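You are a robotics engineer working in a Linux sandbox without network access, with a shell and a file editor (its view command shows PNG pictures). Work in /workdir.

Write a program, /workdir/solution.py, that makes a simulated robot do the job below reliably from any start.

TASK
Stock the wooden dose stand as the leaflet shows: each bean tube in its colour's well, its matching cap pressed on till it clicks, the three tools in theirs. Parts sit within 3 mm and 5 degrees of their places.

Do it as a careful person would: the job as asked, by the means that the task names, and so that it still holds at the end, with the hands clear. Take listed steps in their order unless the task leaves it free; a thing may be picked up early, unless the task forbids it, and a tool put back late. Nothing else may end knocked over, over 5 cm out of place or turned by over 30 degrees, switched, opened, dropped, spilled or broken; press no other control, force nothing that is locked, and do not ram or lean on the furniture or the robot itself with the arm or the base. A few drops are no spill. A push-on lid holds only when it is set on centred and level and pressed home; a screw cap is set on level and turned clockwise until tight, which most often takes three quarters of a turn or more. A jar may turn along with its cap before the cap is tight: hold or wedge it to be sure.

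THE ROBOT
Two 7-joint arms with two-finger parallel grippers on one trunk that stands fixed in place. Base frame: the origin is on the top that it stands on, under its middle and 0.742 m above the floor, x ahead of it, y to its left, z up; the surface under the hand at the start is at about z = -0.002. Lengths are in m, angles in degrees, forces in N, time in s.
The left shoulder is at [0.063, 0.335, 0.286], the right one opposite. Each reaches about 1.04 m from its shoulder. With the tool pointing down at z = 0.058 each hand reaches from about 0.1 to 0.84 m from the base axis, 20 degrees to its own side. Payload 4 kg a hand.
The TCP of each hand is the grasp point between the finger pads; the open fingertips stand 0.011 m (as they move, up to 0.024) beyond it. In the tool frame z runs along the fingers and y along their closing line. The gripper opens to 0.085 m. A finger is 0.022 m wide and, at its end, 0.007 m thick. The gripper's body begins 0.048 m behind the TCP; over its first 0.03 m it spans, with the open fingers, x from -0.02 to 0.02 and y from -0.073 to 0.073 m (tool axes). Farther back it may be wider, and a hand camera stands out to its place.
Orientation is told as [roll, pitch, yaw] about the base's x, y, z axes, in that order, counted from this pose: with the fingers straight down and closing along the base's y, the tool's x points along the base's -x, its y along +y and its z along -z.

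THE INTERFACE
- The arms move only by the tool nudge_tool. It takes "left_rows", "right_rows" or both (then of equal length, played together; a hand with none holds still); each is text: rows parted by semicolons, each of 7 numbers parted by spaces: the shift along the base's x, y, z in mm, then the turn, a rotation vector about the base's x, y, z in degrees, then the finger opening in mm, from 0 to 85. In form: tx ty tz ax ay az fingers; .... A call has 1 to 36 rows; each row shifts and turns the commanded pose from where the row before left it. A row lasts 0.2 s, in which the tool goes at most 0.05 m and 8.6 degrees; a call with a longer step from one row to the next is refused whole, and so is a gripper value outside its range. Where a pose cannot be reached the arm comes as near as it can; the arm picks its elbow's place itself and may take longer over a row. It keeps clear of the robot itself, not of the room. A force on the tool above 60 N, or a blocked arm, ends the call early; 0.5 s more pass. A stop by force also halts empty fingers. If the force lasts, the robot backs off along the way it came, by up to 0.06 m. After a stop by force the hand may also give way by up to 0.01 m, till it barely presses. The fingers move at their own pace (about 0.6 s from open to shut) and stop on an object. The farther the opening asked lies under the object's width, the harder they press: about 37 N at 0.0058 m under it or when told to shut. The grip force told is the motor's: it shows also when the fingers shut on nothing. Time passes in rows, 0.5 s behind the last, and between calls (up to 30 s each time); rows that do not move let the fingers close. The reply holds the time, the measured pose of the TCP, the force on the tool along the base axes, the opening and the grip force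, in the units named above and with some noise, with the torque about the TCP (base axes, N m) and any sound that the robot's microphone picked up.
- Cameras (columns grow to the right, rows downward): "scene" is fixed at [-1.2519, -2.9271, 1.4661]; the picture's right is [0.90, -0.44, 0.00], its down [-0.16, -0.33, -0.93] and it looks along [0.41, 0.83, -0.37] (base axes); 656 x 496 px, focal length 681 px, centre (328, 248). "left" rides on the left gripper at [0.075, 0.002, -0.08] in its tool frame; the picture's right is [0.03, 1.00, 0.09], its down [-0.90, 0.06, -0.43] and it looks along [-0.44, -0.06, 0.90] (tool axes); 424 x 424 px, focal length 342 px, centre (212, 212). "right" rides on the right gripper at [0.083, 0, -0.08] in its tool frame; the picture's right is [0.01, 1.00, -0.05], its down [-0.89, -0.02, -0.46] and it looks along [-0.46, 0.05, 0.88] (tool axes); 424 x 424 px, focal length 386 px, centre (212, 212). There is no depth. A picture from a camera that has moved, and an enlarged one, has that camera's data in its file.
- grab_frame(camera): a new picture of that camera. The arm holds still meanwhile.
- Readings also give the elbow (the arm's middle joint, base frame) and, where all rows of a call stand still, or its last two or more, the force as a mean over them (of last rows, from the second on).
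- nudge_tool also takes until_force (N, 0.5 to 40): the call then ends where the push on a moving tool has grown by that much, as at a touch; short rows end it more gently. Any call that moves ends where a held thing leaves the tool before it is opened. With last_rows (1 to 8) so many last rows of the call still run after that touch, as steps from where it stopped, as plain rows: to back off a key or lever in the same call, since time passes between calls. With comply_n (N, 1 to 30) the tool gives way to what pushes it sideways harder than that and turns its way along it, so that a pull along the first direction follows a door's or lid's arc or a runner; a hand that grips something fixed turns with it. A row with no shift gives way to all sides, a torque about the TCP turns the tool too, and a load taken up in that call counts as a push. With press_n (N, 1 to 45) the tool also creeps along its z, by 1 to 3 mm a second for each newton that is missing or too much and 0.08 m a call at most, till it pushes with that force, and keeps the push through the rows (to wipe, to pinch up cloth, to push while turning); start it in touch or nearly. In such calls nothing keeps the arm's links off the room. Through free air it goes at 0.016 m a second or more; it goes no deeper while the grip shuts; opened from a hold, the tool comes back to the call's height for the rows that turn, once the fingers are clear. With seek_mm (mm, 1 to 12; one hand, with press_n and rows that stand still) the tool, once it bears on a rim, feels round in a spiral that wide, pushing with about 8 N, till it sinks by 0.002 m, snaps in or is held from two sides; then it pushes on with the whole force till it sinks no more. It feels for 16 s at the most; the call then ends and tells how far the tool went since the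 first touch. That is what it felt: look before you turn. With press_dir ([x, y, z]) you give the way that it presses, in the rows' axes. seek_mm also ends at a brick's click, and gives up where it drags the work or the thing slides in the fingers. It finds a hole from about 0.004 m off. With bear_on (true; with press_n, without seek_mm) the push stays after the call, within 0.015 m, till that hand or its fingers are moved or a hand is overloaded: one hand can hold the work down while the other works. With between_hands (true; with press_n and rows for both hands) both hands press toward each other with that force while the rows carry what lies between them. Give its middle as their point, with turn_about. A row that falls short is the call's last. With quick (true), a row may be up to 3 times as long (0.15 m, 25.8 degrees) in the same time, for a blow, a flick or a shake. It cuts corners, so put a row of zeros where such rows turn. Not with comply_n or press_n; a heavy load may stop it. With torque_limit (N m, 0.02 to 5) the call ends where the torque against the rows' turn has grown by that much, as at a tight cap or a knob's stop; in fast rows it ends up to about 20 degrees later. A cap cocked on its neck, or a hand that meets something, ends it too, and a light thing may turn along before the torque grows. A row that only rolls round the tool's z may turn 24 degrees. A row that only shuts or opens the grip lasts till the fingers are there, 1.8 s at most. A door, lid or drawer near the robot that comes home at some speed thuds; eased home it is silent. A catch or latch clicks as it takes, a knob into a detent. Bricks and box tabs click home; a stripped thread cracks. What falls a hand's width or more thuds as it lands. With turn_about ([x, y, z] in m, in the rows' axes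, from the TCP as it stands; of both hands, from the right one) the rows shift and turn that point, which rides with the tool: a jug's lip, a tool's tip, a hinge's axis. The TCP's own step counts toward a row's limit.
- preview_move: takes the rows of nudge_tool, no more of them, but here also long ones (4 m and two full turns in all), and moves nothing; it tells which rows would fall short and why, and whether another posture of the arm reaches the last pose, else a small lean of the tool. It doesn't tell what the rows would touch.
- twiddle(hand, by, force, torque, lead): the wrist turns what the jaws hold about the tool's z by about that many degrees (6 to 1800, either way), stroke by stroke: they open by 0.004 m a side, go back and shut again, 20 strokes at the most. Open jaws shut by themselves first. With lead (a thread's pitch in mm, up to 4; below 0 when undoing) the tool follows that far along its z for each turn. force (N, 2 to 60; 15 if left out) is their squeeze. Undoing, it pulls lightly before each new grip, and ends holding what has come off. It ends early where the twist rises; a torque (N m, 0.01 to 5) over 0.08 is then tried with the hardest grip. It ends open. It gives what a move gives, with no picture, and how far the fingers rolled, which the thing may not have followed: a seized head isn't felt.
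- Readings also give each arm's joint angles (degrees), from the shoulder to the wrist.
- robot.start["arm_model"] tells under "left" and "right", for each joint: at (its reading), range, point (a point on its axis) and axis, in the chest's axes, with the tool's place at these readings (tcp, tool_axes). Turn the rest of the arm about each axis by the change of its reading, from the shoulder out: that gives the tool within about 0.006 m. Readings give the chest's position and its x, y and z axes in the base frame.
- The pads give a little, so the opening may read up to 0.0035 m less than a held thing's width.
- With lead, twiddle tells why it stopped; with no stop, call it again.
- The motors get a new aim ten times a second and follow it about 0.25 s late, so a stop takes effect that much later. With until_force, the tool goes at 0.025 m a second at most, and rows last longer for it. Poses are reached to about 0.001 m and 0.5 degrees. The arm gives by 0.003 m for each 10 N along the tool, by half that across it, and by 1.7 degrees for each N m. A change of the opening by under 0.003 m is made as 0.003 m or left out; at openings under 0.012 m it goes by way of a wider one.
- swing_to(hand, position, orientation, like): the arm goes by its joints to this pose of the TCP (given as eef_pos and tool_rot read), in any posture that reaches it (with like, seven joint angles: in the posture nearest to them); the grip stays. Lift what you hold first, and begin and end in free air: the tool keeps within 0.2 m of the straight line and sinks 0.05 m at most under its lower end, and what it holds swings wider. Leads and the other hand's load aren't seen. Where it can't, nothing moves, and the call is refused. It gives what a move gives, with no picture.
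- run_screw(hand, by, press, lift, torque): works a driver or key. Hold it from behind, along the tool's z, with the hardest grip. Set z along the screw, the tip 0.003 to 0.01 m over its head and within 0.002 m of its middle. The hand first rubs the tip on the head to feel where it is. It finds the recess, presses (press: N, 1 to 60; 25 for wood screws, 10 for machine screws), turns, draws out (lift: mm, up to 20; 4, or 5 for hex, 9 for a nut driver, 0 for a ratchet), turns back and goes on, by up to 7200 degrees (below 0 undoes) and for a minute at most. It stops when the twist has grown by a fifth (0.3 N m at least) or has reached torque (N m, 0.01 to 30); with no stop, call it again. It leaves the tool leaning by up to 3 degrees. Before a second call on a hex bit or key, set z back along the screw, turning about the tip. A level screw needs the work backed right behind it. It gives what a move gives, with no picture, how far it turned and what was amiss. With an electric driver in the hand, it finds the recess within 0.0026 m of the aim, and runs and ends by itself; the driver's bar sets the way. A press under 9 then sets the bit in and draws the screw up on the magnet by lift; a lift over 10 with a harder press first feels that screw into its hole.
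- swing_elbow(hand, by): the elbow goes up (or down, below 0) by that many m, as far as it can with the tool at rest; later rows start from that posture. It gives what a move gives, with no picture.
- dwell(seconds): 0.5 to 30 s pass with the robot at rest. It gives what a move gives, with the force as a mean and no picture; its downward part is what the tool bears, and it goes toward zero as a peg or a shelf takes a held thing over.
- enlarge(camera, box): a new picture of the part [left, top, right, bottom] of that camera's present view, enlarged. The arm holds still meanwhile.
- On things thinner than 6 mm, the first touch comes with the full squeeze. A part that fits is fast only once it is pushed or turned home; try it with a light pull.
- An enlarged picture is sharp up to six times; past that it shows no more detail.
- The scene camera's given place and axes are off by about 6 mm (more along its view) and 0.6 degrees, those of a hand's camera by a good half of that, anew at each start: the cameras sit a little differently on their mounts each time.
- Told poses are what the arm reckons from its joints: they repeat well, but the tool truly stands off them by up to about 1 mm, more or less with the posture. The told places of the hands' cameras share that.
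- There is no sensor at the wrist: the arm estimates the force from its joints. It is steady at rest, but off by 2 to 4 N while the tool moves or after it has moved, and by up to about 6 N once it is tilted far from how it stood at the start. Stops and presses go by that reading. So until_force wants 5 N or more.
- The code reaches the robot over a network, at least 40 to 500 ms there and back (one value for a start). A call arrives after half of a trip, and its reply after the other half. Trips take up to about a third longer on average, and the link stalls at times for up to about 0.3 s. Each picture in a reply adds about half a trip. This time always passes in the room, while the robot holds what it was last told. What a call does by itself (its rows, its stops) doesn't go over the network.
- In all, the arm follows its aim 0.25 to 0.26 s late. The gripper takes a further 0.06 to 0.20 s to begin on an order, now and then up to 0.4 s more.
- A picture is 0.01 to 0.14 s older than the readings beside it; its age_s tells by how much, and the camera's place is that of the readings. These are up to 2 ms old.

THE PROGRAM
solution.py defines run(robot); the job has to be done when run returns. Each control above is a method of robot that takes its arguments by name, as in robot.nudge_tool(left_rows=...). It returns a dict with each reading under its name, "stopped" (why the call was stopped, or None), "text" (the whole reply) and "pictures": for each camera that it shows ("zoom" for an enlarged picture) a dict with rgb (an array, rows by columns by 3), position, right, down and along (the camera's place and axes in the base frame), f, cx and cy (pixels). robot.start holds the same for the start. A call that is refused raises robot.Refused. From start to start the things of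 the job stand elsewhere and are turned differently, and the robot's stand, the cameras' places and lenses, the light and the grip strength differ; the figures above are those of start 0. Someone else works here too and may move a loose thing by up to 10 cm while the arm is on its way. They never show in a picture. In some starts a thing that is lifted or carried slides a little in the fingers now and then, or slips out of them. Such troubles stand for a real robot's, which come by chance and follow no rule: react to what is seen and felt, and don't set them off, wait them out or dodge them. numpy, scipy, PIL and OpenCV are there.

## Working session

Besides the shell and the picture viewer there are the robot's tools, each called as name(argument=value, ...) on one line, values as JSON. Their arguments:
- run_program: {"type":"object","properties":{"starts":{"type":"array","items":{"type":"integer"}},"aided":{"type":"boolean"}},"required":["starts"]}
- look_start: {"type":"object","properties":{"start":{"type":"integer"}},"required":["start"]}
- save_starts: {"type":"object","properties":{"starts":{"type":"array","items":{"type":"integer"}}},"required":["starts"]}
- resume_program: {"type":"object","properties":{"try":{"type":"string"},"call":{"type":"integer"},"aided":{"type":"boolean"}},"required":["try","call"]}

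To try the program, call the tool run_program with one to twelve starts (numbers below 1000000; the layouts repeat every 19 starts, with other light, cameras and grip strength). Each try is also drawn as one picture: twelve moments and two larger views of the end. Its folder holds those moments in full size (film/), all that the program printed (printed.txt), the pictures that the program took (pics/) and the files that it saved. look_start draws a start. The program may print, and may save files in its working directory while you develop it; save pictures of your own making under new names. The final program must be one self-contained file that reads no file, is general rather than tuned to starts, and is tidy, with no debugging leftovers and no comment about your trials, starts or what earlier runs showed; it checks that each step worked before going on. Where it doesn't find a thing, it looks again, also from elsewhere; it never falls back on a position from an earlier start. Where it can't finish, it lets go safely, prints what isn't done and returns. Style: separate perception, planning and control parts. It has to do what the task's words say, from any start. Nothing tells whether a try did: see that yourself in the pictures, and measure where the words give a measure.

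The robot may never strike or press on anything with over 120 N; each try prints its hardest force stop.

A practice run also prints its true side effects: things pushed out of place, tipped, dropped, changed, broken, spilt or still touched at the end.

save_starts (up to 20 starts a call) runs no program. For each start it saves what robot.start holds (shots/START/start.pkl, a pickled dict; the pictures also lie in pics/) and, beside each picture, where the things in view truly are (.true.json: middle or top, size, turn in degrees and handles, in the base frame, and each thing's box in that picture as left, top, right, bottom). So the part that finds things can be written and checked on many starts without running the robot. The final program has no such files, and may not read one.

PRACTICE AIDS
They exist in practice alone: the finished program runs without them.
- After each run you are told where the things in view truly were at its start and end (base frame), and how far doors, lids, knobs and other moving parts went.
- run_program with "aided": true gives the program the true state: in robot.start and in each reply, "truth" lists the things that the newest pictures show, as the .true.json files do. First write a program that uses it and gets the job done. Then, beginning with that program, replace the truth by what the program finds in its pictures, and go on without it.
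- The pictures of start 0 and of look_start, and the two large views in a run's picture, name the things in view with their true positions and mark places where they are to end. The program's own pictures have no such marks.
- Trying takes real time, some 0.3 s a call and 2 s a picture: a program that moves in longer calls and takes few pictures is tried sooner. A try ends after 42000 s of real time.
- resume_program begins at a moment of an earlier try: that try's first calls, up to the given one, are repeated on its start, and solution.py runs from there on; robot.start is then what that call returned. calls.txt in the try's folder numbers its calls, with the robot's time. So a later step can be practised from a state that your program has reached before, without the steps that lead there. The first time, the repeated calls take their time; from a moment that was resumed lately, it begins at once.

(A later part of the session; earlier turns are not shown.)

```bash
cd /workdir && cat src/10_geometry.py src/15_kit.py src/31_transfer.py
```

```text
"""Stock the dose stand with its bean tubes, their caps and the three tools.

The file has five parts: geometry and the shapes of the kit, perception, planning, control, and
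the job that ties them together. Lengths are in metres and angles in radians; poses are 4 x 4
matrices in the base frame, and most functions take stacks of them.
"""
import itertools
import re
from contextlib import contextmanager
from dataclasses import dataclass, replace
from functools import cached_property, lru_cache

import cv2
import numpy as np
from scipy import ndimage
from scipy.spatial import cKDTree
from scipy.spatial.transform import Rotation

# ==================================================================================================
# Geometry
# ==================================================================================================

MM = 0.001
DEG = np.pi / 180
UP = np.array([0.0, 0.0, 1.0])
FINGERS_DOWN = np.diag([-1.0, 1.0, -1.0])
HANDS = ("left", "right")


def norm(vectors):
    return np.sqrt(dot(vectors, vectors))


def dot(first, second):
    return np.einsum("...i,...i->...", first, second)


def largest(vectors):
    return np.maximum(np.maximum(vectors[..., 0], vectors[..., 1]), vectors[..., 2])


def unit(vectors):
    return vectors / np.maximum(norm(vectors), 1e-9)[..., None]


def wrap(angle):
    return (angle + np.pi) % (2 * np.pi) - np.pi


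def heading(angle):
    """The level unit vector at this angle from the base's x."""
    return np.stack([np.cos(angle), np.sin(angle), np.zeros_like(angle)], axis=-1)


def bearing(vectors):
    return np.arctan2(vectors[..., 1], vectors[..., 0])


def angle_between(first, second):
    return np.arccos(np.clip(dot(unit(first), unit(second)), -1, 1))


def angle_about(axis, first, second):
    return np.arctan2(dot(np.cross(first, second), axis), dot(first, second))


def circle(axis, count=12):
    """Unit vectors all round an axis."""
    around = heading(np.linspace(0, 2 * np.pi, count, endpoint=False))
    return around[:, :2] @ np.linalg.svd(axis[None])[2][1:]


def lattice(*axes):
    """All combinations of the given values, one to a row."""
    return np.stack(np.meshgrid(*axes, indexing="ij"), axis=-1).reshape(-1, len(axes))


def frame(rotation=np.eye(3), position=(0.0, 0.0, 0.0)):
    position = np.asarray(position, float)
    pose = np.zeros(np.broadcast_shapes(rotation.shape[:-2], position.shape[:-1]) + (4, 4))
    pose[..., :3, :3] = rotation
    pose[..., :3, 3] = position
    pose[..., 3, 3] = 1
    return pose


def turned(yaw, pitch=0.0, bank=0.0):
    """The rotation by a pitch about y, then a bank about x and then a yaw about z."""
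    angles = np.stack(np.broadcast_arrays(pitch, bank, yaw), axis=-1)
    return Rotation.from_euler("yxz", angles.reshape(-1, 3)).as_matrix().reshape(*angles.shape, 3)


def tool_pose(position, yaw, tilt=0.0, bank=0.0):
    """A tool pose whose camera looks along the yaw; its closing line is level unless it banks."""
    return frame(turned(yaw, tilt, bank) @ FINGERS_DOWN, position)


def tool_angles(pose):
    """The yaw, the tilt and the bank of a tool pose."""
    return (bearing(pose[..., :3, 1]) - np.pi / 2, np.arctan2(pose[..., 2, 0], -pose[..., 2, 2]),
            np.arcsin(pose[..., 2, 1]))


def shifted(pose, shift):
    return frame(position=shift) @ pose


def pivoted(turn, pivot, shift=0.0):
    """The motion that turns about a point and then shifts."""
    return frame(turn, pivot - turn @ pivot + shift)


def transform(pose, points):
    return points @ np.swapaxes(pose[..., :3, :3], -1, -2) + pose[..., None, :3, 3]


def rotation_between(start, end):
    """The rotation vector, in base axes, that turns one pose into the other."""
    return Rotation.from_matrix(end[:3, :3] @ start[:3, :3].T).as_rotvec()


def stretch_between(starts, ends, low, high):
    """The first and the last share of each way from start to end that lies between two values."""
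    shares = [(bound - starts) / (ends - starts + 1e-12) for bound in (low, high)]
    return np.maximum(np.minimum(*shares), 0), np.minimum(np.maximum(*shares), 1)


@dataclass(eq=False)
class Rod:
    """A solid cylinder between two points."""
    start: np.ndarray
    end: np.ndarray
    radius: float

    def distance(self, points):
        axis = unit(self.end - self.start)
        offset = points - (self.start + self.end) / 2
        along = offset @ axis
        across = np.sqrt(np.maximum(dot(offset, offset) - along ** 2, 0)) - self.radius
        beyond = np.abs(along) - norm(self.end - self.start) / 2
        return (np.hypot(np.maximum(across, 0), np.maximum(beyond, 0))
                + np.minimum(np.maximum(across, beyond), 0))

    def bars(self, starts, end):
        """Whether it stands in the straight way from each start to the end."""
        axis, starts, end = unit(self.end - self.start), starts - self.start, end - self.start
        first, last = stretch_between(starts @ axis, end @ axis, 0, norm(self.end - self.start))
        across = np.eye(3) - np.outer(axis, axis)
        offsets, ways = starts @ across, (end - starts) @ across
        nearest = np.clip(-dot(offsets, ways) / (dot(ways, ways) + 1e-12), first, last)
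        return (first < last) & (norm(offsets + nearest[..., None] * ways) < self.radius)

    def points(self):
        """Points on both rims."""
        rim = self.radius * circle(self.end - self.start)
        return np.vstack([self.start + rim, self.end + rim])


@dataclass(eq=False)
class Block:
    """A solid box between two corners, given in the frame of its pose."""
    pose: np.ndarray
    low: tuple
    high: tuple

    def local(self, points):
        return (points - self.pose[:3, 3]) @ self.pose[:3, :3]

    def distance(self, points):
        local = self.local(points)
        beyond = np.maximum(self.low - local, local - self.high)
        return norm(np.maximum(beyond, 0)) + np.minimum(largest(beyond), 0)

    def bars(self, starts, end):
        """Whether it stands in the straight way from each start to the end."""
        first, last = stretch_between(self.local(starts), self.local(end), self.low, self.high)
        return largest(first) < -largest(-last)

    def points(self, step=np.inf):
        """Points on the surface, at most this far apart; by default the corners."""
        counts = np.maximum(np.ceil(np.subtract(self.high, self.low) / step), 1).astype(int)
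        share = lattice(*(np.linspace(0, 1, count + 1) for count in counts))
        share = share[((share == 0) | (share == 1)).any(axis=1)]
        return transform(self.pose, self.low + share * np.subtract(self.high, self.low))


class Cloud:
    """Things of unknown shape, as the points that they fill."""

    def __init__(self, points, radius):
        self.tree = cKDTree(points)
        self.radius = radius

    def distance(self, points):
        return self.tree.query(points, distance_upper_bound=0.12)[0] - self.radius

    def without(self, rod):
        """The cloud without its points in a rod and over it."""
        level = self.tree.data * (1, 1, 0) + (rod.start + rod.end) / 2 * UP
        return Cloud(self.tree.data[rod.distance(level) > 0.02], self.radius)


def finger_reach(opening):
    """How far the fingertips stand beyond the TCP; they swing forward on links as they shut."""
    return np.sqrt(0.0571 ** 2 - (opening / 2 - 0.0049) ** 2) - 0.0327


def finger_blocks(opening):
    """The pads, finger ends and links of both fingers, in the tool frame."""
    tip, pad = finger_reach(opening), opening / 2
    knuckle, root = np.array([0, pad + 0.031, tip - 0.045]), np.array([0, 0.070, -0.070])
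    link = unit(root - knuckle)
    link_pose = frame(np.column_stack([[1, 0, 0], link, np.cross([1, 0, 0], link)]), knuckle)
    blocks = []
    for side in (frame(), frame(turned(np.pi))):
        blocks += [
            Block(side, (-0.011, pad, tip - 0.007), (0.011, pad + 0.0075, tip)),
            Block(side, (-0.0115, pad, tip - 0.040), (0.0115, pad + 0.0145, tip - 0.007)),
            Block(side, (-0.018, pad, tip - 0.060), (0.018, pad + 0.013, tip - 0.039)),
            Block(side, (-0.0135, pad, tip - 0.055), (0.0135, pad + 0.027, tip - 0.041)),
            Block(side @ link_pose, (-0.0135, 0, -0.014), (0.0135, norm(root - knuckle), 0)),
        ]
    return blocks


# ==================================================================================================
# The kit, at its nominal size; the true size is measured on the stand
# ==================================================================================================

# The materials that parts are known by, the most telling first, and how much of each shows well.
CUE_LEVELS = dict(label=0.5, plastic=0.85, black=0.9, beans=0.85, wood=0.5, metal=0.95)


@dataclass(frozen=True)
class Shape:
    """A kind of round part."""
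    name: str
    sections: tuple       # each: material, bottom, top, lower radius, upper radius, in mm
    grip_height: float    # where it is pinched
    grip_depth: float     # how far the fingertips reach past that point
    seat_height: float    # where its foot ends up, from the stand's top
    seat_depth: float     # how far it slides into its seat
    clear_score: float    # what it scores in pictures that show it well

    @cached_property
    def profile(self):
        return np.array([section[1:] for section in self.sections]) * MM

    @cached_property
    def materials(self):
        return [section[0] for section in self.sections]

    @cached_property
    def cues(self):
        return [material for material in CUE_LEVELS if material in self.materials]

    @cached_property
    def cue_height(self):
        return self.profile[self.materials.index(self.cues[0]), :2].mean()

    @cached_property
    def height(self):
        return self.profile[:, 1].max()

    @cached_property
    def radius(self):
        return self.profile[:, 2:].max()

    @cached_property
    def slip_room(self):
        """How far it can slide down between the pads before it drops."""
        return self.height - self.grip_height + self.grip_depth

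    @cached_property
    def is_slender(self):
        return self.height > 4 * self.radius

    def radius_at(self, height):
        return max(np.interp(height, row[:2], row[2:], 0, 0) for row in self.profile)


TUBE = Shape("tube", (("glass", 0, 46.7, 13.2, 13.3), ("beans", 4, 46.7, 10.7, 10.7),
                      ("label", 46.7, 72.1, 13.5, 13.5), ("beans", 72.1, 90.5, 10.8, 10.8),
                      ("glass", 72.1, 100.4, 13.4, 13.0)), 0.083, 0.014, -0.028, 0.028, 0.64)
CAP = Shape("cap", (("plastic", 0, 16.1, 16.7, 15.8),), 0.009, 0.007, 0.062, 0.0095, 0.78)
MISTER = Shape("mister", (("metal", 0, 56.7, 8.55, 8.55), ("metal", 56.7, 67.3, 7.25, 7.2),
                          ("black", 67.3, 79.8, 5.6, 5.35)), 0.051, 0.005, -0.0265, 0.0265, 0.5)
BRUSH = Shape("brush", (("wood", 0, 68.7, 6.1, 6.1), ("metal", 68.7, 80.1, 6.5, 6.3),
                        ("black", 80.1, 105.2, 6.0, 8.2)), 0.075, 0.012, -0.0265, 0.0265, 0.54)
FUNNEL = Shape("funnel", (("metal", 0, 20.7, 11.05, 11.05), ("metal", 20.7, 35.7, 11.05, 23.8),
                          ("metal", 35.7, 47.5, 23.8, 23.8), ("hollow", 0, 20.7, 9.3, 9.3),
                          ("hollow", 20.7, 36.6, 9.3, 22.1), ("hollow", 36.6, 47.5, 22.1, 22.1)),
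               0.042, 0.012, -0.017, 0.017, 0.7)
CAP_BORE = 0.0135

COLOURS = ("red", "orange", "yellow", "green", "blue", "purple", "white")
WHITE = COLOURS.index("white")

# The leaflet's steps, as shape and well: each row's tubes and then their caps, at last the tools.
ROW_STEPS = [(shape, well) for row in (range(5), (5, 6)) for shape in (TUBE, CAP) for well in row]
TOOL_STEPS = [(FUNNEL, 9), (BRUSH, 8), (MISTER, 7)]
STEPS = ROW_STEPS + TOOL_STEPS

STAND_HEIGHT = 0.0412
STAND_CORNERS = np.array([[-0.07345, -0.14315, -STAND_HEIGHT], [0.0601, 0.14315, 0.0]])
WELLS = lattice([0.03155, -0.03155], 0.0545 * np.arange(2, -3, -1), [0.0])
WELL_RADII = np.array([14.0] * 7 + [9.05, 6.6, 11.45]) * MM
RING_RADIUS = 0.0206


@dataclass
class Stand:
    """The dose stand: the middle of its top, with x toward the back row."""
    pose: np.ndarray
    scale: float = 1.0

    @property
    def wells(self):
        return transform(self.pose, WELLS * self.scale)

    @property
    def rings(self):
        """Points on the coloured ring round each tube's well."""
        return self.wells[:len(COLOURS), None] + 0.85 * RING_RADIUS * self.scale * circle(UP, 18)

    @property
    def table_height(self):
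        return self.pose[2, 3] - STAND_HEIGHT * self.scale

    @property
    def block(self):
        return Block(self.pose, *STAND_CORNERS * self.scale)

    def bore_room(self, points):
        """How far inside the bore of a well each point is, as seen from above."""
        distances = norm(points[..., None, :2] - self.wells[:, :2])
        return (WELL_RADII * self.scale - distances).max(axis=-1)

    def seat(self, shape, well):
        """The part as it is to stand in the end."""
        foot = self.wells[well] + shape.seat_height * self.scale * UP
        return Part(shape, self.scale, foot, UP, well)


@dataclass(eq=False)
class Part:
    """A part where it was last seen: the middle of its foot, and its axis from foot to top."""
    shape: Shape
    scale: float
    foot: np.ndarray
    axis: np.ndarray
    well: int

    def __getitem__(self, index):
        return replace(self, foot=self.foot[index], axis=self.axis[index])

    def at(self, height):
        """The point on the axis at this nominal height."""
        return self.foot + height * self.scale * self.axis

    @property
    def step(self):
        return self.shape, self.well

    @property
    def grip(self):
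        return self.at(self.shape.grip_height)

    @property
    def middle(self):
        return self.at(self.shape.height / 2)

    @property
    def top(self):
        return self.at(self.shape.height)

    @property
    def radius(self):
        return self.shape.radius * self.scale

    @property
    def rod(self):
        return Rod(self.foot, self.top, self.radius)

    @property
    def on_end(self):
        return abs(self.axis[2]) > np.cos(7 * DEG)

    @property
    def flipped(self):
        """The part the other way round, with its first cue in the same place."""
        return replace(self, foot=self.at(2 * self.shape.cue_height), axis=-self.axis)

    def moved(self, pose):
        return replace(self, foot=pose[:3, :3] @ self.foot + pose[:3, 3],
                       axis=pose[:3, :3] @ self.axis)

    def distance_to(self, other):
        return np.maximum(norm(self.foot - other.foot), norm(self.top - other.top))


YAWS = np.arange(0, 360, 6) * DEG
TILTS = np.array([0, -12, 12, -24, 24, -36, 36, -45, 45, -55, 55]) * DEG
STEEPEST_TILT = 56 * DEG
MARGINS = ((9 * MM, 0.0), (4 * MM, 0.4))
RELEASE_MARGIN = 4 * MM
AMPLE_GAP = 10 * MM
ROLL_STROKE = 18 * MM
SPINE = np.array([0.5, 0.12, 0.88])


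@dataclass
class Contact:
    """A pose of the tool at a part, reached and left straight from above."""
    pose: np.ndarray
    opening: float
    rise: float
    merit: float
    stroke: np.ndarray = None

    @property
    def above(self):
        return shifted(self.pose, self.rise * UP)


def best_first(contacts):
    return sorted(contacts, key=lambda contact: -contact.merit)


def heights(hull, poses=np.eye(4)):
    return transform(poses, hull.centres)[..., 2]


def pinch_poses(part, height, yaws, tilt, bank, opening):
    """Tool poses that pinch a part at this height, with the fingertips off what it rests on. They
    bank about the part's axis."""
    banking = Rotation.from_rotvec(bank * part.axis).as_matrix()
    rotations = banking @ tool_pose(part.foot, yaws, tilt)[..., :3, :3]
    tips = part.at(height) + part.shape.grip_depth * rotations[..., 2]
    corners = tips[..., 2] - np.abs(rotations[..., 2, :2]) @ (0.011, opening / 2 + 0.007)
    missing = np.maximum(heights(part_hull(part)).min() + 2 * MM - corners, 0)
    tips += missing[..., None] * banking[:, 2] / banking[2, 2]
    return frame(rotations, tips - finger_reach(2 * part.radius) * rotations[..., 2])


def straddles(part):
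    """The banks and openings with which the fingers may come down round a part, and their cost.
    Over a lying part they may bank as far as still lets them reach past its axis."""
    for margin, cost in MARGINS:
        span = part.radius + margin
        yield 0.0, 2 * span, cost
        if not part.on_end:
            radius = part.scale * part.shape.radius_at(part.shape.grip_height)
            bank = np.arcsin((radius - 5 * MM) / (1.3 * span + 7 * MM))
            for side in (-1, 1) if bank > 5 * DEG else ():
                yield side * bank, 2 * (span / np.cos(bank) + 4 * MM * np.tan(bank)), cost + 0.5


def release_opening(part):
    return 2 * (part.radius + RELEASE_MARGIN)


def clearing_rise(part, pose):
    """How far the hand rises from this pose to be well clear of the part."""
    return heights(part_hull(part)).max() - heights(hand_hull(0.0), pose).min() + 0.025


def carried_along(pose, before, after):
    """A pose at a part, after the part has shifted and turned on the table."""
    turn = turned(0.0 if before.on_end else bearing(after.axis) - bearing(before.axis))
    return pivoted(turn, before.grip, after.grip - before.grip) @ pose


def pinched(part, tool):
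    """The part in the tool frame, once the pads have centred and squared it."""
    load = part.moved(np.linalg.inv(tool))
    return replace(load, foot=load.foot * (1, 0, 1), axis=unit(load.axis * (1, 0, 1)))


def righting(load):
    """The tool's tilt that rights a load as far as it can, and the quarter turns that are left."""
    tilt = np.arctan2(load.axis[0], -load.axis[2])
    turns = np.ceil(max(abs(tilt) - STEEPEST_TILT, 0) / (np.pi / 2))
    return tilt - np.sign(tilt) * turns * np.pi / 2, turns


def setting_poses(load, foot, yaws):
    """The tool poses that right a load and bring its foot to this point."""
    rotations = tool_pose(foot, yaws, righting(load)[0])[..., :3, :3]
    return frame(rotations, foot - rotations @ load.foot)


class Planner:
    """Plans the moves of one arm among the obstacles."""

    def __init__(self, reach, obstacles, floor):
        self.reach = reach
        self.obstacles = obstacles
        self.floor = floor

    def route(self, start, goal, hulls):
        """The corners of a clear way between two sets of arm coordinates, or None."""
        reach = self.reach
        obstacles = [*self.obstacles, Block(frame(), (-2, -2, -1), (2, 2, self.floor))]
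        ends = reach.pose(np.array([start, goal]))
        end_gaps = [reach.clearance(ends, hull, obstacles) for hull in hulls]
        least_slack = min(0.0, reach.slack(ends).min() - 2 * DEG)

        def are_free(poses):
            away = norm(poses[:, None, :2, 3] - ends[:, :2, 3])
            wanted = ((gaps - MM + 0.12 * away).min(axis=1, initial=12 * MM) for gaps in end_gaps)
            return all(np.all(reach.clearance(poses, hull, obstacles) >= least)
                       for hull, least in zip(hulls, wanted))

        def is_free(*corners):
            poses = reach.sweep(corners, 0.5)
            in_reach = reach.slack(poses).min() >= least_slack
            return in_reach and are_free(poses[::5]) and are_free(poses)

        for height in min(max(start[2], goal[2]), 0.22) + np.arange(0, 0.16, 0.025):
            raised = [np.r_[end[:2], max(end[2], height), end[3:]] for end in (start, goal)]
            if is_free(start, *raised, goal):
                return [start, *raised, goal]
        return detour(start, goal, is_free)

    def rate(self, poses, opening, rise):
        """Those of the poses that the arm can come down to, the roomiest first."""
        ways = shifted(poses[:, None], np.linspace(0, rise, 4)[:, None] * UP)
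        slack = self.reach.slack(ways).min(axis=1)
        hull = hand_hull(round(opening, 3))
        usable = (slack > 0) & (heights(hull, poses).min(axis=1) > self.floor + MM)
        if not usable.any():
            return []
        gaps = self.reach.clearance(ways[usable], hull, self.obstacles).min(axis=1)
        roll = self.reach.coordinates(poses[usable])[:, 3]
        merits = (np.minimum(gaps / AMPLE_GAP, 1) + 0.1 * np.minimum(gaps / 0.03, 1)
                  + 0.2 * np.minimum(slack[usable] / (8 * DEG), 1) - 0.02 * np.abs(roll - np.pi))
        return best_first(Contact(pose, opening, rise, merit)
                          for pose, merit, gap in zip(poses[usable], merits, gaps) if gap > 0)

    def picks(self, part, seat, choice=0.1):
        """Ways to take a part: first those that are roomy and lead to its seat most directly,
        then some that are worse by up to the choice."""
        shape = part.shape
        sides = [YAWS] if part.on_end else bearing(part.axis) + np.array([[0.0], [np.pi]])
        places = [(shape.grip_height, 0.0)]
        if not part.on_end and shape.is_slender:
            places += zip(shape.height * SPINE, (0.5, 1.5, 1.5))
        picks = []
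        for (height, place_cost), tilt, yaws, (bank, opening, cost) in itertools.product(
                places, TILTS, sides, straddles(part)):
            poses = pinch_poses(part, height, yaws, tilt, bank, opening)
            load = pinched(part, poses[0])
            next_tilt, turns = righting(load)
            cost += place_cost + 0.6 * max(abs(tilt), abs(next_tilt)) + 1.6 * turns
            if picks and picks[0].merit > 1.1 + choice - cost:
                continue
            rated = self.rate(poses, opening, clearing_rise(part, poses[0]))
            if rated and not turns and not self.settings(load, seat):
                cost += 0.5
            picks = best_first([*picks, *(replace(pick, merit=pick.merit - cost)
                                          for pick in rated[::3])])
        return picks

    def settings(self, load, seat):
        """Ways to put a load into its seat, the best first."""
        if righting(load)[1]:
            return []
        return self.rate(setting_poses(load, seat.foot, YAWS), release_opening(load),
                         load.shape.seat_depth + load.shape.slip_room + 0.008)

    def layovers(self, load, seat, planners, random):
        """Ways to put a load down on a free spot, where one of the planners can take it anew."""
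        spots = random.uniform((0.12, -0.42, self.floor), (0.6, 0.42, self.floor), (1500, 3))
        trial = setting_poses(load, np.zeros(3), 0.0)
        sink = min(*heights(part_hull(load), trial), *heights(hand_hull(0.0), trial) - 2 * MM)
        poses = setting_poses(load, spots - sink * UP, random.choice(YAWS, len(spots)))
        room = clearance(transform(poses, part_hull(load).centres[::5]), 0, self.obstacles)
        ways = self.rate(poses[room > 0.025], release_opening(load), 0.05)
        layovers = []
        for way in sorted(ways, key=lambda way: -random.normal(way.merit, 0.15)):
            onward = [pick.merit for planner in planners
                      for pick in planner.picks(load.moved(way.pose), seat)]
            merit = way.merit + max(onward, default=-4)
            layovers = best_first([*layovers, replace(way, merit=merit)])
            if layovers[0].merit > 2.4 - 0.02 * len(layovers):
                break
        return layovers

    def drags(self, part, seat):
        """Ways to press on a wedged part and draw it toward where it can be taken."""
        hull = part_hull(part)
        gap = min(clearance(hull.centres, 0, self.obstacles), MM)
        ways = heading(bearing(part.axis) + np.array([90, 270, 0, 180, 45, 135, 225, 315]) * DEG)
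        ways = ways if part.on_end else ways[:4]
        for length in np.arange(0.015, 0.2, 0.015):
            ways = [way for way in ways
                    if clearance(hull.centres + length * way, 0, self.obstacles) > gap - 2 * MM]
            for way in ways:
                if self.picks(replace(part, foot=part.foot + length * way), seat):
                    rolls = not part.on_end and abs(dot(way, part.axis)) < 0.5
                    stroke = way * (ROLL_STROKE if rolls else min(length, 0.04))
                    drags = [replace(press, stroke=stroke) for press in self.presses(part, way)
                             if self.rate(shifted(press.pose[None], stroke), 0.0, 0.05)]
                    if drags:
                        return drags
        return []

    def presses(self, part, way):
        """Ways to set the shut fingertips on top of a part, the best first."""
        shape, presses = part.shape, []
        shares = SPINE if shape.is_slender and not part.on_end else SPINE[:1]
        for share, tilt in itertools.product(shares, TILTS[:9]):
            section = part.scale * shape.radius_at(share * shape.height)
            point = part.at(share * shape.height) + UP * (
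                norm(part.top - part.middle) if part.on_end else section / norm(part.axis[:2]))
            point -= 0.3 * section * way * bool(tilt)
            poses = tool_pose(point, bearing(way) + YAWS[::5], tilt)
            poses = poses @ frame(position=(0.011 * np.sign(tilt), 0, -finger_reach(0)))
            cost = 2 * abs(tilt) + 2 * abs(share - 0.5)
            presses += [replace(press, merit=press.merit - cost + abs(dot(press.pose[:3, 0], way)))
                        for press in self.rate(poses, 0.0, 0.02)]
        return best_first(presses)

    def lookouts(self, point, mount, distance, screens):
        """Poses from which the camera sees a point from different sides, sorted by their roll."""
        yaws, tilts = lattice(YAWS[::3], TILTS[:5]).T
        focus = mount[:3, 3] + distance * mount[:3, 2]
        poses = tool_pose(point, yaws, tilts) @ frame(position=-focus)
        gaps = self.reach.clearance(poses, hand_hull(FULL_OPENING), self.obstacles)
        sights = (poses @ mount)[:, :3, 2]
        usable = (gaps > 0.015) & (self.reach.slack(poses) > 3 * DEG) & (sights[:, 2] < -0.75)
        usable &= in_sight((poses @ mount)[:, :3, 3], point, screens)
        poses, sights = poses[usable], sights[usable]
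        chosen, apart = [], 1 - sights[:, 2]
        while len(chosen) < 4 and apart.max(initial=0) > 10 * DEG:
            chosen.append(poses[apart.argmax()])
            apart = np.minimum(apart, angle_between(sights, sights[apart.argmax()]))
        return sorted(chosen, key=lambda pose: self.reach.coordinates(pose)[3])


def detour(start, goal, is_free):
    """Grows random ways from both ends till two of them meet; the corners that are needed."""
    random = np.random.default_rng(0)
    outward, inward = [[start]], [[goal]]
    for attempt in range(600):
        ways, others = (outward, inward) if attempt % 2 else (inward, outward)
        way = ways[random.integers(len(ways))]
        step = random.normal((0, 0, 0.05, 0, 0, 0), (20 * DEG, 0.08, 0.05, 30 * DEG, 10 * DEG, 0))
        step = (step + 0.3 * (others[0][0] - way[-1])) * (random.random(len(step)) < 0.6)
        corner = way[-1] + random.uniform(0.2, 1) * step
        if not is_free(way[-1], corner):
            continue
        ways.append([*way, corner])
        for other in others[:1] + others[1:][-3:]:
            if is_free(corner, other[-1]):
                corners = ways[-1] + other[::-1] if ways is outward else other + ways[-1][::-1]
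                for index in range(len(corners) - 2, 0, -1):
                    if is_free(corners[index - 1], corners[index + 1]):
                        del corners[index]
                return corners
    return None
```

```bash
cd /workdir && cat src/40_control.py src/50_job.py
```

```text
# ==================================================================================================
# Control
# ==================================================================================================

MAX_ROWS = 36
TOUCH_FORCE = 7
CLICK_FORCE = 50


class Setback(Exception):
    """An action did not work out; the job looks again and tries anew."""


class Link:
    """The robot with its latest readings."""

    def __init__(self, robot):
        self.robot = robot
        self.readings = robot.start
        self.heard_click = False

    def call(self, control, **arguments):
        try:
            reply = getattr(self.robot, control)(**arguments)
        except self.robot.Refused as refusal:
            raise Setback(f"{control} was refused: {refusal}") from refusal
        if "time_s" in reply:
            self.readings = reply
        self.heard_click |= bool(re.search(r"heard:.*(snap|click)", reply["text"]))
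        return reply


class Arm:
    """Moves one arm and its fingers, and takes pictures with its camera."""

    def __init__(self, link, name):
        self.link = link
        self.name = name
        start = link.robot.start
        self.reach = Reach(start["arm_model"][name], np.array(start["chest position"]))
        self.mount = np.linalg.inv(self.pose) @ camera_pose(start["pictures"][name])
        self.camera_error = frame()
        self.aim = self.pose
        self.opening = FULL_OPENING
        self.load = None

    def read(self, reading):
        return np.array(self.link.readings[f"{self.name}_{reading}"], float)

    @property
    def pose(self):
        rotation = Rotation.from_euler("xyz", self.read("tool_rot"), degrees=True).as_matrix()
        return frame(rotation @ FINGERS_DOWN, self.read("eef_pos"))

    @property
    def width(self):
        return float(np.clip(self.read("width"), 0, FULL_OPENING))

    @property
    def coordinates(self):
        roll = np.pi - self.reach.senses[6] * self.read("joint angles")[6] * DEG
        return self.reach.coordinates(self.aim, roll)

    def look(self):
        self.rest()
        height, width = self.link.robot.start["pictures"][self.name]["rgb"].shape[:2]
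        reply = self.link.call("enlarge", camera=self.name, box=[0, 0, width, height])
        view = View(reply["pictures"]["zoom"], self.name, self.mount, self.width)
        view.pose = view.told @ self.camera_error
        return view

    def rows(self, poses):
        steps = [[*(end[:3, 3] - start[:3, 3]) / MM, *rotation_between(start, end) / DEG,
                  self.opening / MM] for start, end in zip([self.aim, *poses], poses)]
        return ";".join(" ".join(f"{value:.4f}" for value in step) for step in steps)

    def follow(self, poses, **options):
        """Goes through poses a row apart; True if a touch that was asked for ends it early."""
        for first in range(0, len(poses), MAX_ROWS):
            batch = poses[first:first + MAX_ROWS]
            rows = {f"{self.name}_rows": self.rows(batch)}
            reply = self.link.call("nudge_tool", **rows, **options)
            stop = reply["stopped"] or ("out of reach" if "out of reach" in reply["text"] else "")
            self.aim = self.pose if stop else batch[-1]
            if "left the tool" in stop:
                self.link.call("dwell", seconds=1)
            if self.load and self.width < 5 * MM:
                self.load = None
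                raise Setback("it slipped out of the fingers")
            if stop and ("as was asked" in stop or "seek_mm" in options):
                return True
            if stop:
                raise Setback(stop)
        return False

    def rest(self, rows=1):
        """Lets the arm settle; later moves count from where it then truly is."""
        self.follow([self.aim] * rows)
        self.aim = self.pose

    def set_fingers(self, opening):
        self.opening = opening
        self.rest(2)

    def slide(self, goal, step=0.02, **options):
        """Goes straight to a pose nearby."""
        shift, turn = goal[:3, 3] - self.aim[:3, 3], rotation_between(self.aim, goal)
        rows = max(int(np.ceil(max(norm(shift) / step, norm(turn) / ROW_TURN))), 1)
        shares = np.linspace(0, 1, rows + 1)[1:, None]
        rotations = Rotation.from_rotvec(shares * turn).as_matrix() @ self.aim[:3, :3]
        return self.follow(frame(rotations, self.aim[:3, 3] + shares * shift), **options)

    def rise(self, height):
        self.slide(shifted(self.aim, height * UP))

    def feel(self, goal, step=2 * MM):
        """Goes slowly toward a pose; True if it touches something on the way."""
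        return self.slide(goal, step, until_force=TOUCH_FORCE)

    def land(self, gate, depth):
        """Comes down through a pose as exactly as the arm can, and on by this depth; True as soon
        as it touches something."""
        if self.feel(gate, 5 * MM):
            return True
        for _ in range(4):
            self.rest()
            if norm(self.pose[:2, 3] - gate[:2, 3]) < 0.2 * MM:
                break
            self.slide(gate)
        return self.feel(shifted(gate, -depth * UP))

    def seek(self):
        """Lets the load, which bears on a rim, feel round for the hole."""
        self.follow([self.aim] * 2, press_n=TOUCH_FORCE + 1, seek_mm=3, press_dir=[0, 0, -1])
        self.aim = self.pose

    def press_till_click(self):
        for _ in range(16):
            if self.link.heard_click or self.read("contact_force")[2] > CLICK_FORCE:
                break
            self.rise(-2 * MM)

    def travel(self, corners):
        """Goes along a polygon in the arm's coordinates with the elbow up, gently with a load."""
        poses, least = self.reach.sweep(corners, 0.6 if self.load else 1.0), 0
        while True:
            count = max(self.reach.steady_count(self.read("joint angles") * DEG, poses), least)
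            self.follow(poses[:count])
            poses, least = poses[count:], 1
            if not len(poses):
                break
            self.raise_elbow()

    def raise_elbow(self):
        joints = self.reach.joint_angles(self.aim) / DEG
        angles = Rotation.from_matrix(self.aim[:3, :3] @ FINGERS_DOWN).as_euler("xyz", degrees=True)
        self.link.call("swing_to", hand=self.name, position=self.aim[:3, 3].tolist(),
                       orientation=angles.tolist(), like=joints.tolist())
        self.aim = self.pose


# ==================================================================================================
# The job
# ==================================================================================================

# Stations of the left arm, in its coordinates; the right arm mirrors them.
READY = (-27, 0.30, 0.39, 117, 0)
PARK = (-16, 0.30, 0.65, 180, 40)
OUTLOOKS = ((-16, 0.30, 0.595, 180, 17), (-17, 0.41, 0.42, 107, 8), (-45, 0.35, 0.48, 90, -6),
            (-52, 0.29, 0.42, 142, 3), (-24, 0.30, 0.42, 204, 5), (-31, 0.37, 0.42, 296, 8),
            (-37, 0.38, 0.55, 255, 38))
# The yaw and the tilt of the left hand for close pictures of the stand.
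STAND_SIGHTS = ((270, 0), (180, -15), (90, 15), (0, 0))
ACTIONS_PER_STEP = 60
SETBACKS_PER_STEP = 9
MISSES_PER_MATCH = 3
LANDINGS = 8


class Crew:
    """The two arms at the table: one moves and looks while the other waits out of its way."""

    def __init__(self, robot):
        self.link = Link(robot)
        self.arms = [Arm(self.link, hand) for hand in HANDS]
        self.active = self.arms[0]
        self.scene = None

    def explore(self):
        """Gets to know the table from high above it, and the cameras' errors from the stand."""
        for arm in reversed(self.arms):
            arm.rise(max(READY[2] - arm.aim[2, 3], 0))
            arm.follow(arm.reach.sweep([arm.coordinates, arm.reach.station(*READY)]))
            self.fly(arm, arm.reach.station(*PARK))
        posts = [*MAST, *(solid for arm in self.arms for solid in arm.reach.column)]
        for _ in range(3):
            far = self.tour()
            stand = find_stand(far)
            if stand is None:
                continue
            close, tops = zip(*(self.measure_stand(arm, stand) for arm in self.arms))
            if None in tops or np.ptp(tops) > 3 * MM:
                continue
            views = [*far, *itertools.chain(*close)]
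            stand.pose[2, 3] = np.mean(tops)
            stand, errors = calibrate(views, stand)
            scene = Scene(far, stand, posts)
            if all(scene.palette.confirms(stand, group, []) for group in close):
                for arm in self.arms:
                    arm.camera_error = errors[arm.name]
                scene.survey(views)
                self.scene = scene
                return
        raise Setback("the dose stand was not found")

    @staticmethod
    def fly(arm, goal):
        """Moves straight to coordinates high over the things on the table."""
        arm.travel([arm.coordinates, goal])

    def tour(self):
        """Views of the whole table; both arms begin and end parked."""
        views = []
        for arm in self.arms:
            for station in OUTLOOKS:
                self.fly(arm, arm.reach.station(*station))
                views.append(arm.look())
            self.fly(arm, arm.reach.station(*PARK))
        return views

    def measure_stand(self, arm, stand):
        """Close views of the stand, and the height of its top as the shut fingertips feel it."""
        side, views = np.sign(arm.reach.foot[1]), []
        for yaw, tilt in np.array(STAND_SIGHTS) * DEG:
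            pose = tool_pose(stand.pose[:3, 3] + (-0.015, 0, 0.2), side * yaw, tilt)
            self.fly(arm, arm.reach.coordinates(pose))
            views.append(arm.look())
        touch = tool_pose(stand.wells[7:9].mean(axis=0) + finger_reach(0) * UP, np.pi)
        arm.opening = 0.0
        self.fly(arm, arm.reach.coordinates(shifted(touch, 0.18 * UP)))
        arm.slide(shifted(touch, 0.09 * UP))
        felt = arm.feel(shifted(touch, 0.02 * UP), 5 * MM) or arm.feel(shifted(touch, -0.02 * UP))
        arm.rest()
        top = arm.pose[2, 3] - finger_reach(0) if felt else None
        arm.slide(shifted(touch, 0.18 * UP), ROW_SHIFT)
        arm.opening = FULL_OPENING
        self.fly(arm, arm.reach.station(*PARK))
        return views, top

    def planner(self, arm, *but):
        other = self.arms[1 - self.arms.index(arm)].reach
        parked = other.body(other.pose(other.station(*PARK)))
        return Planner(arm.reach, [*self.scene.obstacles(*but), *parked], self.scene.floor)

    def go(self, arm, pose, opening=FULL_OPENING):
        """Brings an arm to a pose, and empty fingers to an opening; False if no way is clear."""
        narrow = min(arm.opening, opening)
        hulls = loaded_hulls(arm.width, arm.load) if arm.load else [hand_hull(round(narrow, 3))]
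        corners = self.planner(arm).route(arm.coordinates, arm.reach.coordinates(pose), hulls)
        if corners is None or not (arm is self.active or self.park()):
            return False
        self.active, arm.opening = arm, narrow
        arm.travel(corners)
        if not arm.load and opening > narrow:
            arm.set_fingers(opening)
        return True

    def park(self):
        reach = self.active.reach
        return self.go(self.active, reach.pose(reach.station(*PARK)))

    def approach(self, options):
        """Brings an arm over the best of these pairs of arm and contact that it has a way to."""
        def merit(option):
            arm, contact = option
            turn = abs(arm.reach.coordinates(contact.pose)[3] - arm.coordinates[3])
            return contact.merit + 0.25 * (arm is self.active) - 0.04 * turn

        while options:
            arm, best = max(options, key=merit)
            if self.go(arm, best.above, best.opening):
                return best
            options = [(other, contact) for other, contact in options if other is not arm
                       or norm(rotation_between(contact.pose, best.pose)) > 40 * DEG]
        return None

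    def look_around(self, point, distance):
        """Views of a point from several sides, by the nearer arm unless one holds a part."""
        arms = sorted(self.arms, key=lambda arm: norm(point - arm.reach.foot)
                      - 0.25 * (arm is self.active))
        views = []
        for arm in [self.active] if self.active.load else arms:
            if len(views) < 3:
                poses = self.planner(arm).lookouts(point, arm.mount, distance, self.scene.leaflets)
                views += [arm.look() for pose in poses if self.go(arm, pose)]
        return views

    def scan(self, point):
        """Groups of views: around a point, then of the whole table, then of it piece by piece."""
        point = point * (1, 1, 0)
        yield self.look_around(point, 0.4)
        if self.park():
            yield self.tour()
        for spot in sorted(self.scene.search_spots, key=lambda spot: norm(spot - point)):
            yield self.look_around(spot, 0.33)


class Job:
    """Works through the leaflet's steps, each time with the action that is due next."""

    def __init__(self, crew, done):
        self.crew = crew
        self.scene = crew.scene
        self.random = np.random.default_rng(0)
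        self.done = done
        self.failures = dict.fromkeys(STEPS, 0)
        self.setbacks = 0
        self.misses = 0

    def next_step(self):
        """The step that is due, or None. One that has failed gets another turn after the others."""
        due = [(shape, well) for shape, well in STEPS
               if (shape, well) not in self.done and self.failures[shape, well] < 2
               and (shape is not CAP or (TUBE, well) in self.done)]
        return min(due, key=self.failures.get, default=None)

    def work(self):
        self.complete_all()
        self.inspect()
        self.complete_all()
        self.crew.park()

    def complete_all(self):
        for step in itertools.islice(iter(self.next_step, None), 3 * len(STEPS)):
            self.failures[step] += not self.complete(step)
        if self.crew.active.load:
            self.deliver(False)

    def inspect(self):
        """Looks over the stocked stand; a tool that has been knocked out of it is due again."""
        scene = self.scene
        views = self.crew.look_around(scene.stand.pose[:3, 3], 0.42)
        if scene.locate_stand(views):
            for step in self.done.intersection(TOOL_STEPS):
                if not (scene.follow(step, views) and scene.is_seated(step)):
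                    self.done.remove(step)

    def complete(self, step):
        """Works on a step till its part sits in its place, or is free and waits for neighbours that
        had to make room for it; False if neither comes about."""
        link, scene = self.crew.link, self.scene
        link.heard_click, self.setbacks, self.misses = False, 0, 0
        for _ in range(ACTIONS_PER_STEP):
            load, is_due = self.crew.active.load, step == self.next_step()
            try:
                if load:
                    self.deliver(load.step == step and is_due)
                    if load.step == step and not is_due:
                        return True
                elif scene.doubtful:
                    self.examine(min(scene.doubtful, key=STEPS.index))
                elif step not in scene.parts:
                    if not self.search(step):
                        break
                elif not scene.is_seated(step):
                    self.take(step)
                elif step[0] is CAP and not link.heard_click:
                    self.press_home(step)
                else:
                    self.done.add(step)
                    return True
            except Setback as setback:
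                print(f"{step_name(step)}: {setback}")
                scene.doubtful |= {step} & scene.parts.keys()
                self.setbacks += 1
                if self.setbacks == SETBACKS_PER_STEP:
                    break
        return False

    def examine(self, step):
        """Looks at a part from as near as the arms can come; False if it is not there."""
        views = []
        for distance in (0.26, 0.4, 0.55):
            if len(views) < 2:
                views += self.crew.look_around(self.scene.parts[step].middle, distance)
        return self.scene.examine(step, views)

    def search(self, step):
        """Looks for a missing part, and closely at whatever may be it; False if it is nowhere."""
        scene = self.scene
        scene.refuted[step].clear()
        for views in self.crew.scan(scene.last_places.get(step, scene.stand.pose[:3, 3])):
            scene.update(views)
            for _ in range(3):
                if step in scene.parts:
                    if self.examine(step):
                        return True
                    scene.spot(step, views)
        return step in scene.parts

    def options(self, plan, step):
        """What a planner's method offers for a part, by either arm. After setbacks chance has a
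        say, so that the same mistake is not made over and over."""
        part, seat = self.scene.parts[step], self.scene.stand.seat(*step)
        spread = 0.1 * np.clip(self.setbacks - 1, 0, 3)
        return [(arm, replace(contact, merit=self.random.normal(contact.merit, spread)))
                for arm in self.crew.arms
                for contact in plan(self.crew.planner(arm, step), part, seat)]

    def take(self, step):
        """Takes a part up, or frees it. A match that eludes the fingers again and again may be a
        false one, and is weighed against the rest of the table."""
        self.misses += 1
        if self.misses % (MISSES_PER_MATCH + 1) == 0 and self.crew.park():
            self.scene.refute(self.scene.parts[step])
            self.scene.update(self.crew.tour())
        elif self.fetch(step) or self.drag(step) or self.make_room(step):
            self.misses = 0
        else:
            raise Setback("there is no way to take it")

    def fetch(self, step):
        """Takes a part up; False if there is no way to it."""
        pick = self.crew.approach(self.options(Planner.picks, step))
        if pick is None:
            return False
        arm = self.crew.active
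        try:
            self.pinch(arm, self.scene.parts[step], pick)
        except Setback:
            arm.set_fingers(pick.opening)
            arm.slide(pick.above)
            raise
        with self.carrying(arm):
            arm.rise(pick.rise)
        return True

    def pinch(self, arm, planned, pick):
        """Comes down on a part and shuts the fingers on it, guided by the hand's camera."""
        def aim():
            view, part = arm.look(), self.scene.parts[planned.step]
            if view.shows(part.middle) and not self.scene.follow(part.step, [view]):
                raise Setback("it is not where it was")
            return carried_along(pick.pose, planned, self.scene.parts[part.step])

        goal = aim()
        arm.slide(shifted(goal, pick.rise * UP))
        if arm.feel(goal, 5 * MM) and arm.pose[2, 3] > goal[2, 3] + 2 * MM:
            raise Setback("the hand met something on its way down")
        arm.slide(aim() if planned.on_end else goal)
        arm.set_fingers(0.0)
        if not planned.radius < arm.width < 2 * planned.radius + 3 * MM:
            raise Setback("the fingers did not close on it")
        arm.load = pinched(self.scene.parts[planned.step], arm.pose)

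    @contextmanager
    def carrying(self, arm):
        """Keeps the scene told of what an arm holds, and of where the part left the fingers."""
        step = self.scene.held = arm.load.step
        self.scene.parts.pop(step, None)
        self.done.discard(step)
        try:
            yield
        finally:
            self.scene.last_places[step] = arm.pose[:3, 3]
            self.scene.held = step if arm.load else None

    def make_room(self, step):
        """Takes up a neighbour that is in a part's way: a loose one, or else an open tube."""
        scene = self.scene
        gaps = {other: scene.parts[step].rod.distance(part_hull(neighbour).centres).min()
                for other, neighbour in scene.parts.items()
                if other != step and (CAP, neighbour.well) not in self.done}
        near = [other for other in gaps if gaps[other] < 0.06]
        near.sort(key=lambda other: (other in self.done, gaps[other]))
        return any(map(self.fetch, near))

    def drag(self, step):
        """Draws a wedged part out under a fingertip; False if there is no way to do so."""
        drag = self.crew.approach(self.options(Planner.drags, step))
        if drag is None:
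            return False
        part, arm = self.scene.parts[step], self.crew.active
        if not arm.feel(shifted(drag.pose, -0.01 * UP)):
            arm.slide(drag.above)
            raise Setback("the fingertips did not find it")
        arm.rise(-2.5 * MM)
        arm.slide(shifted(arm.aim, drag.stroke), 3 * MM)
        arm.rise(0.05)
        self.scene.parts[step] = replace(part, foot=part.foot + drag.stroke / 2)
        self.scene.doubtful.add(step)
        return True

    def deliver(self, is_due):
        """Puts the held part into its seat, or else down where it can be taken in a better way."""
        arm = self.crew.active
        with self.carrying(arm):
            if not (is_due and self.insert(arm)):
                self.lay_over(arm)

    def hover(self, arm):
        """Brings the held part over its seat; the setting that is meant, or None."""
        planner = self.crew.planner(arm, (TUBE, arm.load.well))
        settings = planner.settings(arm.load, self.scene.stand.seat(*arm.load.step))
        return self.crew.approach([(arm, setting) for setting in settings])

    def sight(self, arm, on_rim):
        """Measures the stand and the held part, which may rest on its seat's rim, in one view."""
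        scene, view = self.scene, arm.look()
        part = arm.load.moved(arm.pose)
        found = scene.follow_stand([view], NUDGED, [part.rod])
        if on_rim:
            rim = scene.stand.seat(*part.step).at(part.shape.seat_depth)
            part = replace(part, foot=np.r_[part.foot[:2], rim[2]])
        part = follow_load(part, view, scene.stand, tool_angles(arm.pose)[0], on_rim)
        arm.load = part.moved(np.linalg.inv(arm.pose))
        if not (found or scene.locate_stand(self.crew.look_around(scene.stand.pose[:3, 3], 0.4))):
            raise Setback("the stand is not where it was")

    def insert(self, arm):
        """Lowers the held part into its seat and lets go; False if it does not go in. Where it
        lands on the rim it is lifted and aimed anew; feeling round may drag the loose stand along,
        so that comes last."""
        scene, step, depth = self.scene, arm.load.step, arm.load.shape.seat_depth
        if self.hover(arm) is None:
            return False
        on_rim, clear_height = False, arm.aim[2, 3]
        for attempt in range(LANDINGS):
            self.sight(arm, on_rim)
            setting = self.hover(arm)
            if setting is None:
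                break
            entered = setting.pose[2, 3] + 0.4 * depth
            on_rim = arm.land(shifted(setting.pose, (depth + 3 * MM) * UP), depth + 0.011)
            if on_rim and arm.pose[2, 3] > entered and attempt >= LANDINGS / 2:
                arm.seek()
            if on_rim and arm.pose[2, 3] <= entered:
                self.let_go(arm, scene.stand.seat(*step))
                self.check_seated(arm, step)
                return True
        arm.rise(max(clear_height - arm.aim[2, 3], 0))
        return False

    def check_seated(self, arm, step):
        view = arm.look()
        self.scene.follow_stand([view], NUDGED)
        if not (self.scene.follow(step, [view]) and self.scene.is_seated(step)):
            raise Setback("it is not seen in its seat")

    def lay_over(self, arm):
        """Puts the held part down on a free spot or, with no way to one, right below the hand."""
        seat = self.scene.stand.seat(*arm.load.step)
        planners = [self.crew.planner(either) for either in self.crew.arms]
        layovers = self.crew.planner(arm).layovers(arm.load, seat, planners, self.random)
        layover = self.crew.approach([(arm, layover) for layover in layovers])
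        height = heights(part_hull(arm.load), arm.aim).min() - self.scene.floor
        arm.feel(shifted(arm.aim, -(height + 0.03) * UP))
        self.scene.doubtful.add(seat.step)
        self.let_go(arm, arm.load.moved(arm.pose))
        if layover is None:
            raise Setback("there is no way to a free spot")

    def let_go(self, arm, part):
        """Opens the fingers from a part that now rests there, and lifts them clear of it."""
        arm.load, self.scene.parts[part.step] = None, part
        arm.set_fingers(release_opening(part))
        arm.rise(clearing_rise(part, arm.pose))

    def press_home(self, step):
        """Presses a cap down with the shut fingertips till it clicks."""
        cap, arm = self.scene.stand.seat(*step), self.crew.active
        poses = tool_pose(cap.top + finger_reach(0) * UP, YAWS)
        presses = self.crew.planner(arm, step).rate(poses, 0.0, 0.015)
        press = self.crew.approach([(arm, press) for press in presses])
        if press is None:
            raise Setback("there is no way to press it")
        touched = arm.feel(shifted(press.pose, -9 * MM * UP))
        if touched and arm.pose[2, 3] < press.pose[2, 3] + 5 * MM:
            arm.press_till_click()
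        arm.rise(0.04)
        if not self.crew.link.heard_click:
            raise Setback("it did not click")


def step_name(step):
    shape, well = step
    return f"{COLOURS[well]} {shape.name}" if well < len(COLOURS) else shape.name


def run(robot):
    done = set()
    try:
        crew = Crew(robot)
        crew.explore()
        Job(crew, done).work()
    except Setback as setback:
        print(f"Stopped: {setback}")
    undone = [step_name(step) for step in STEPS if step not in done]
    print("Not done: " + ", ".join(undone) if undone else "The stand is stocked.")
```

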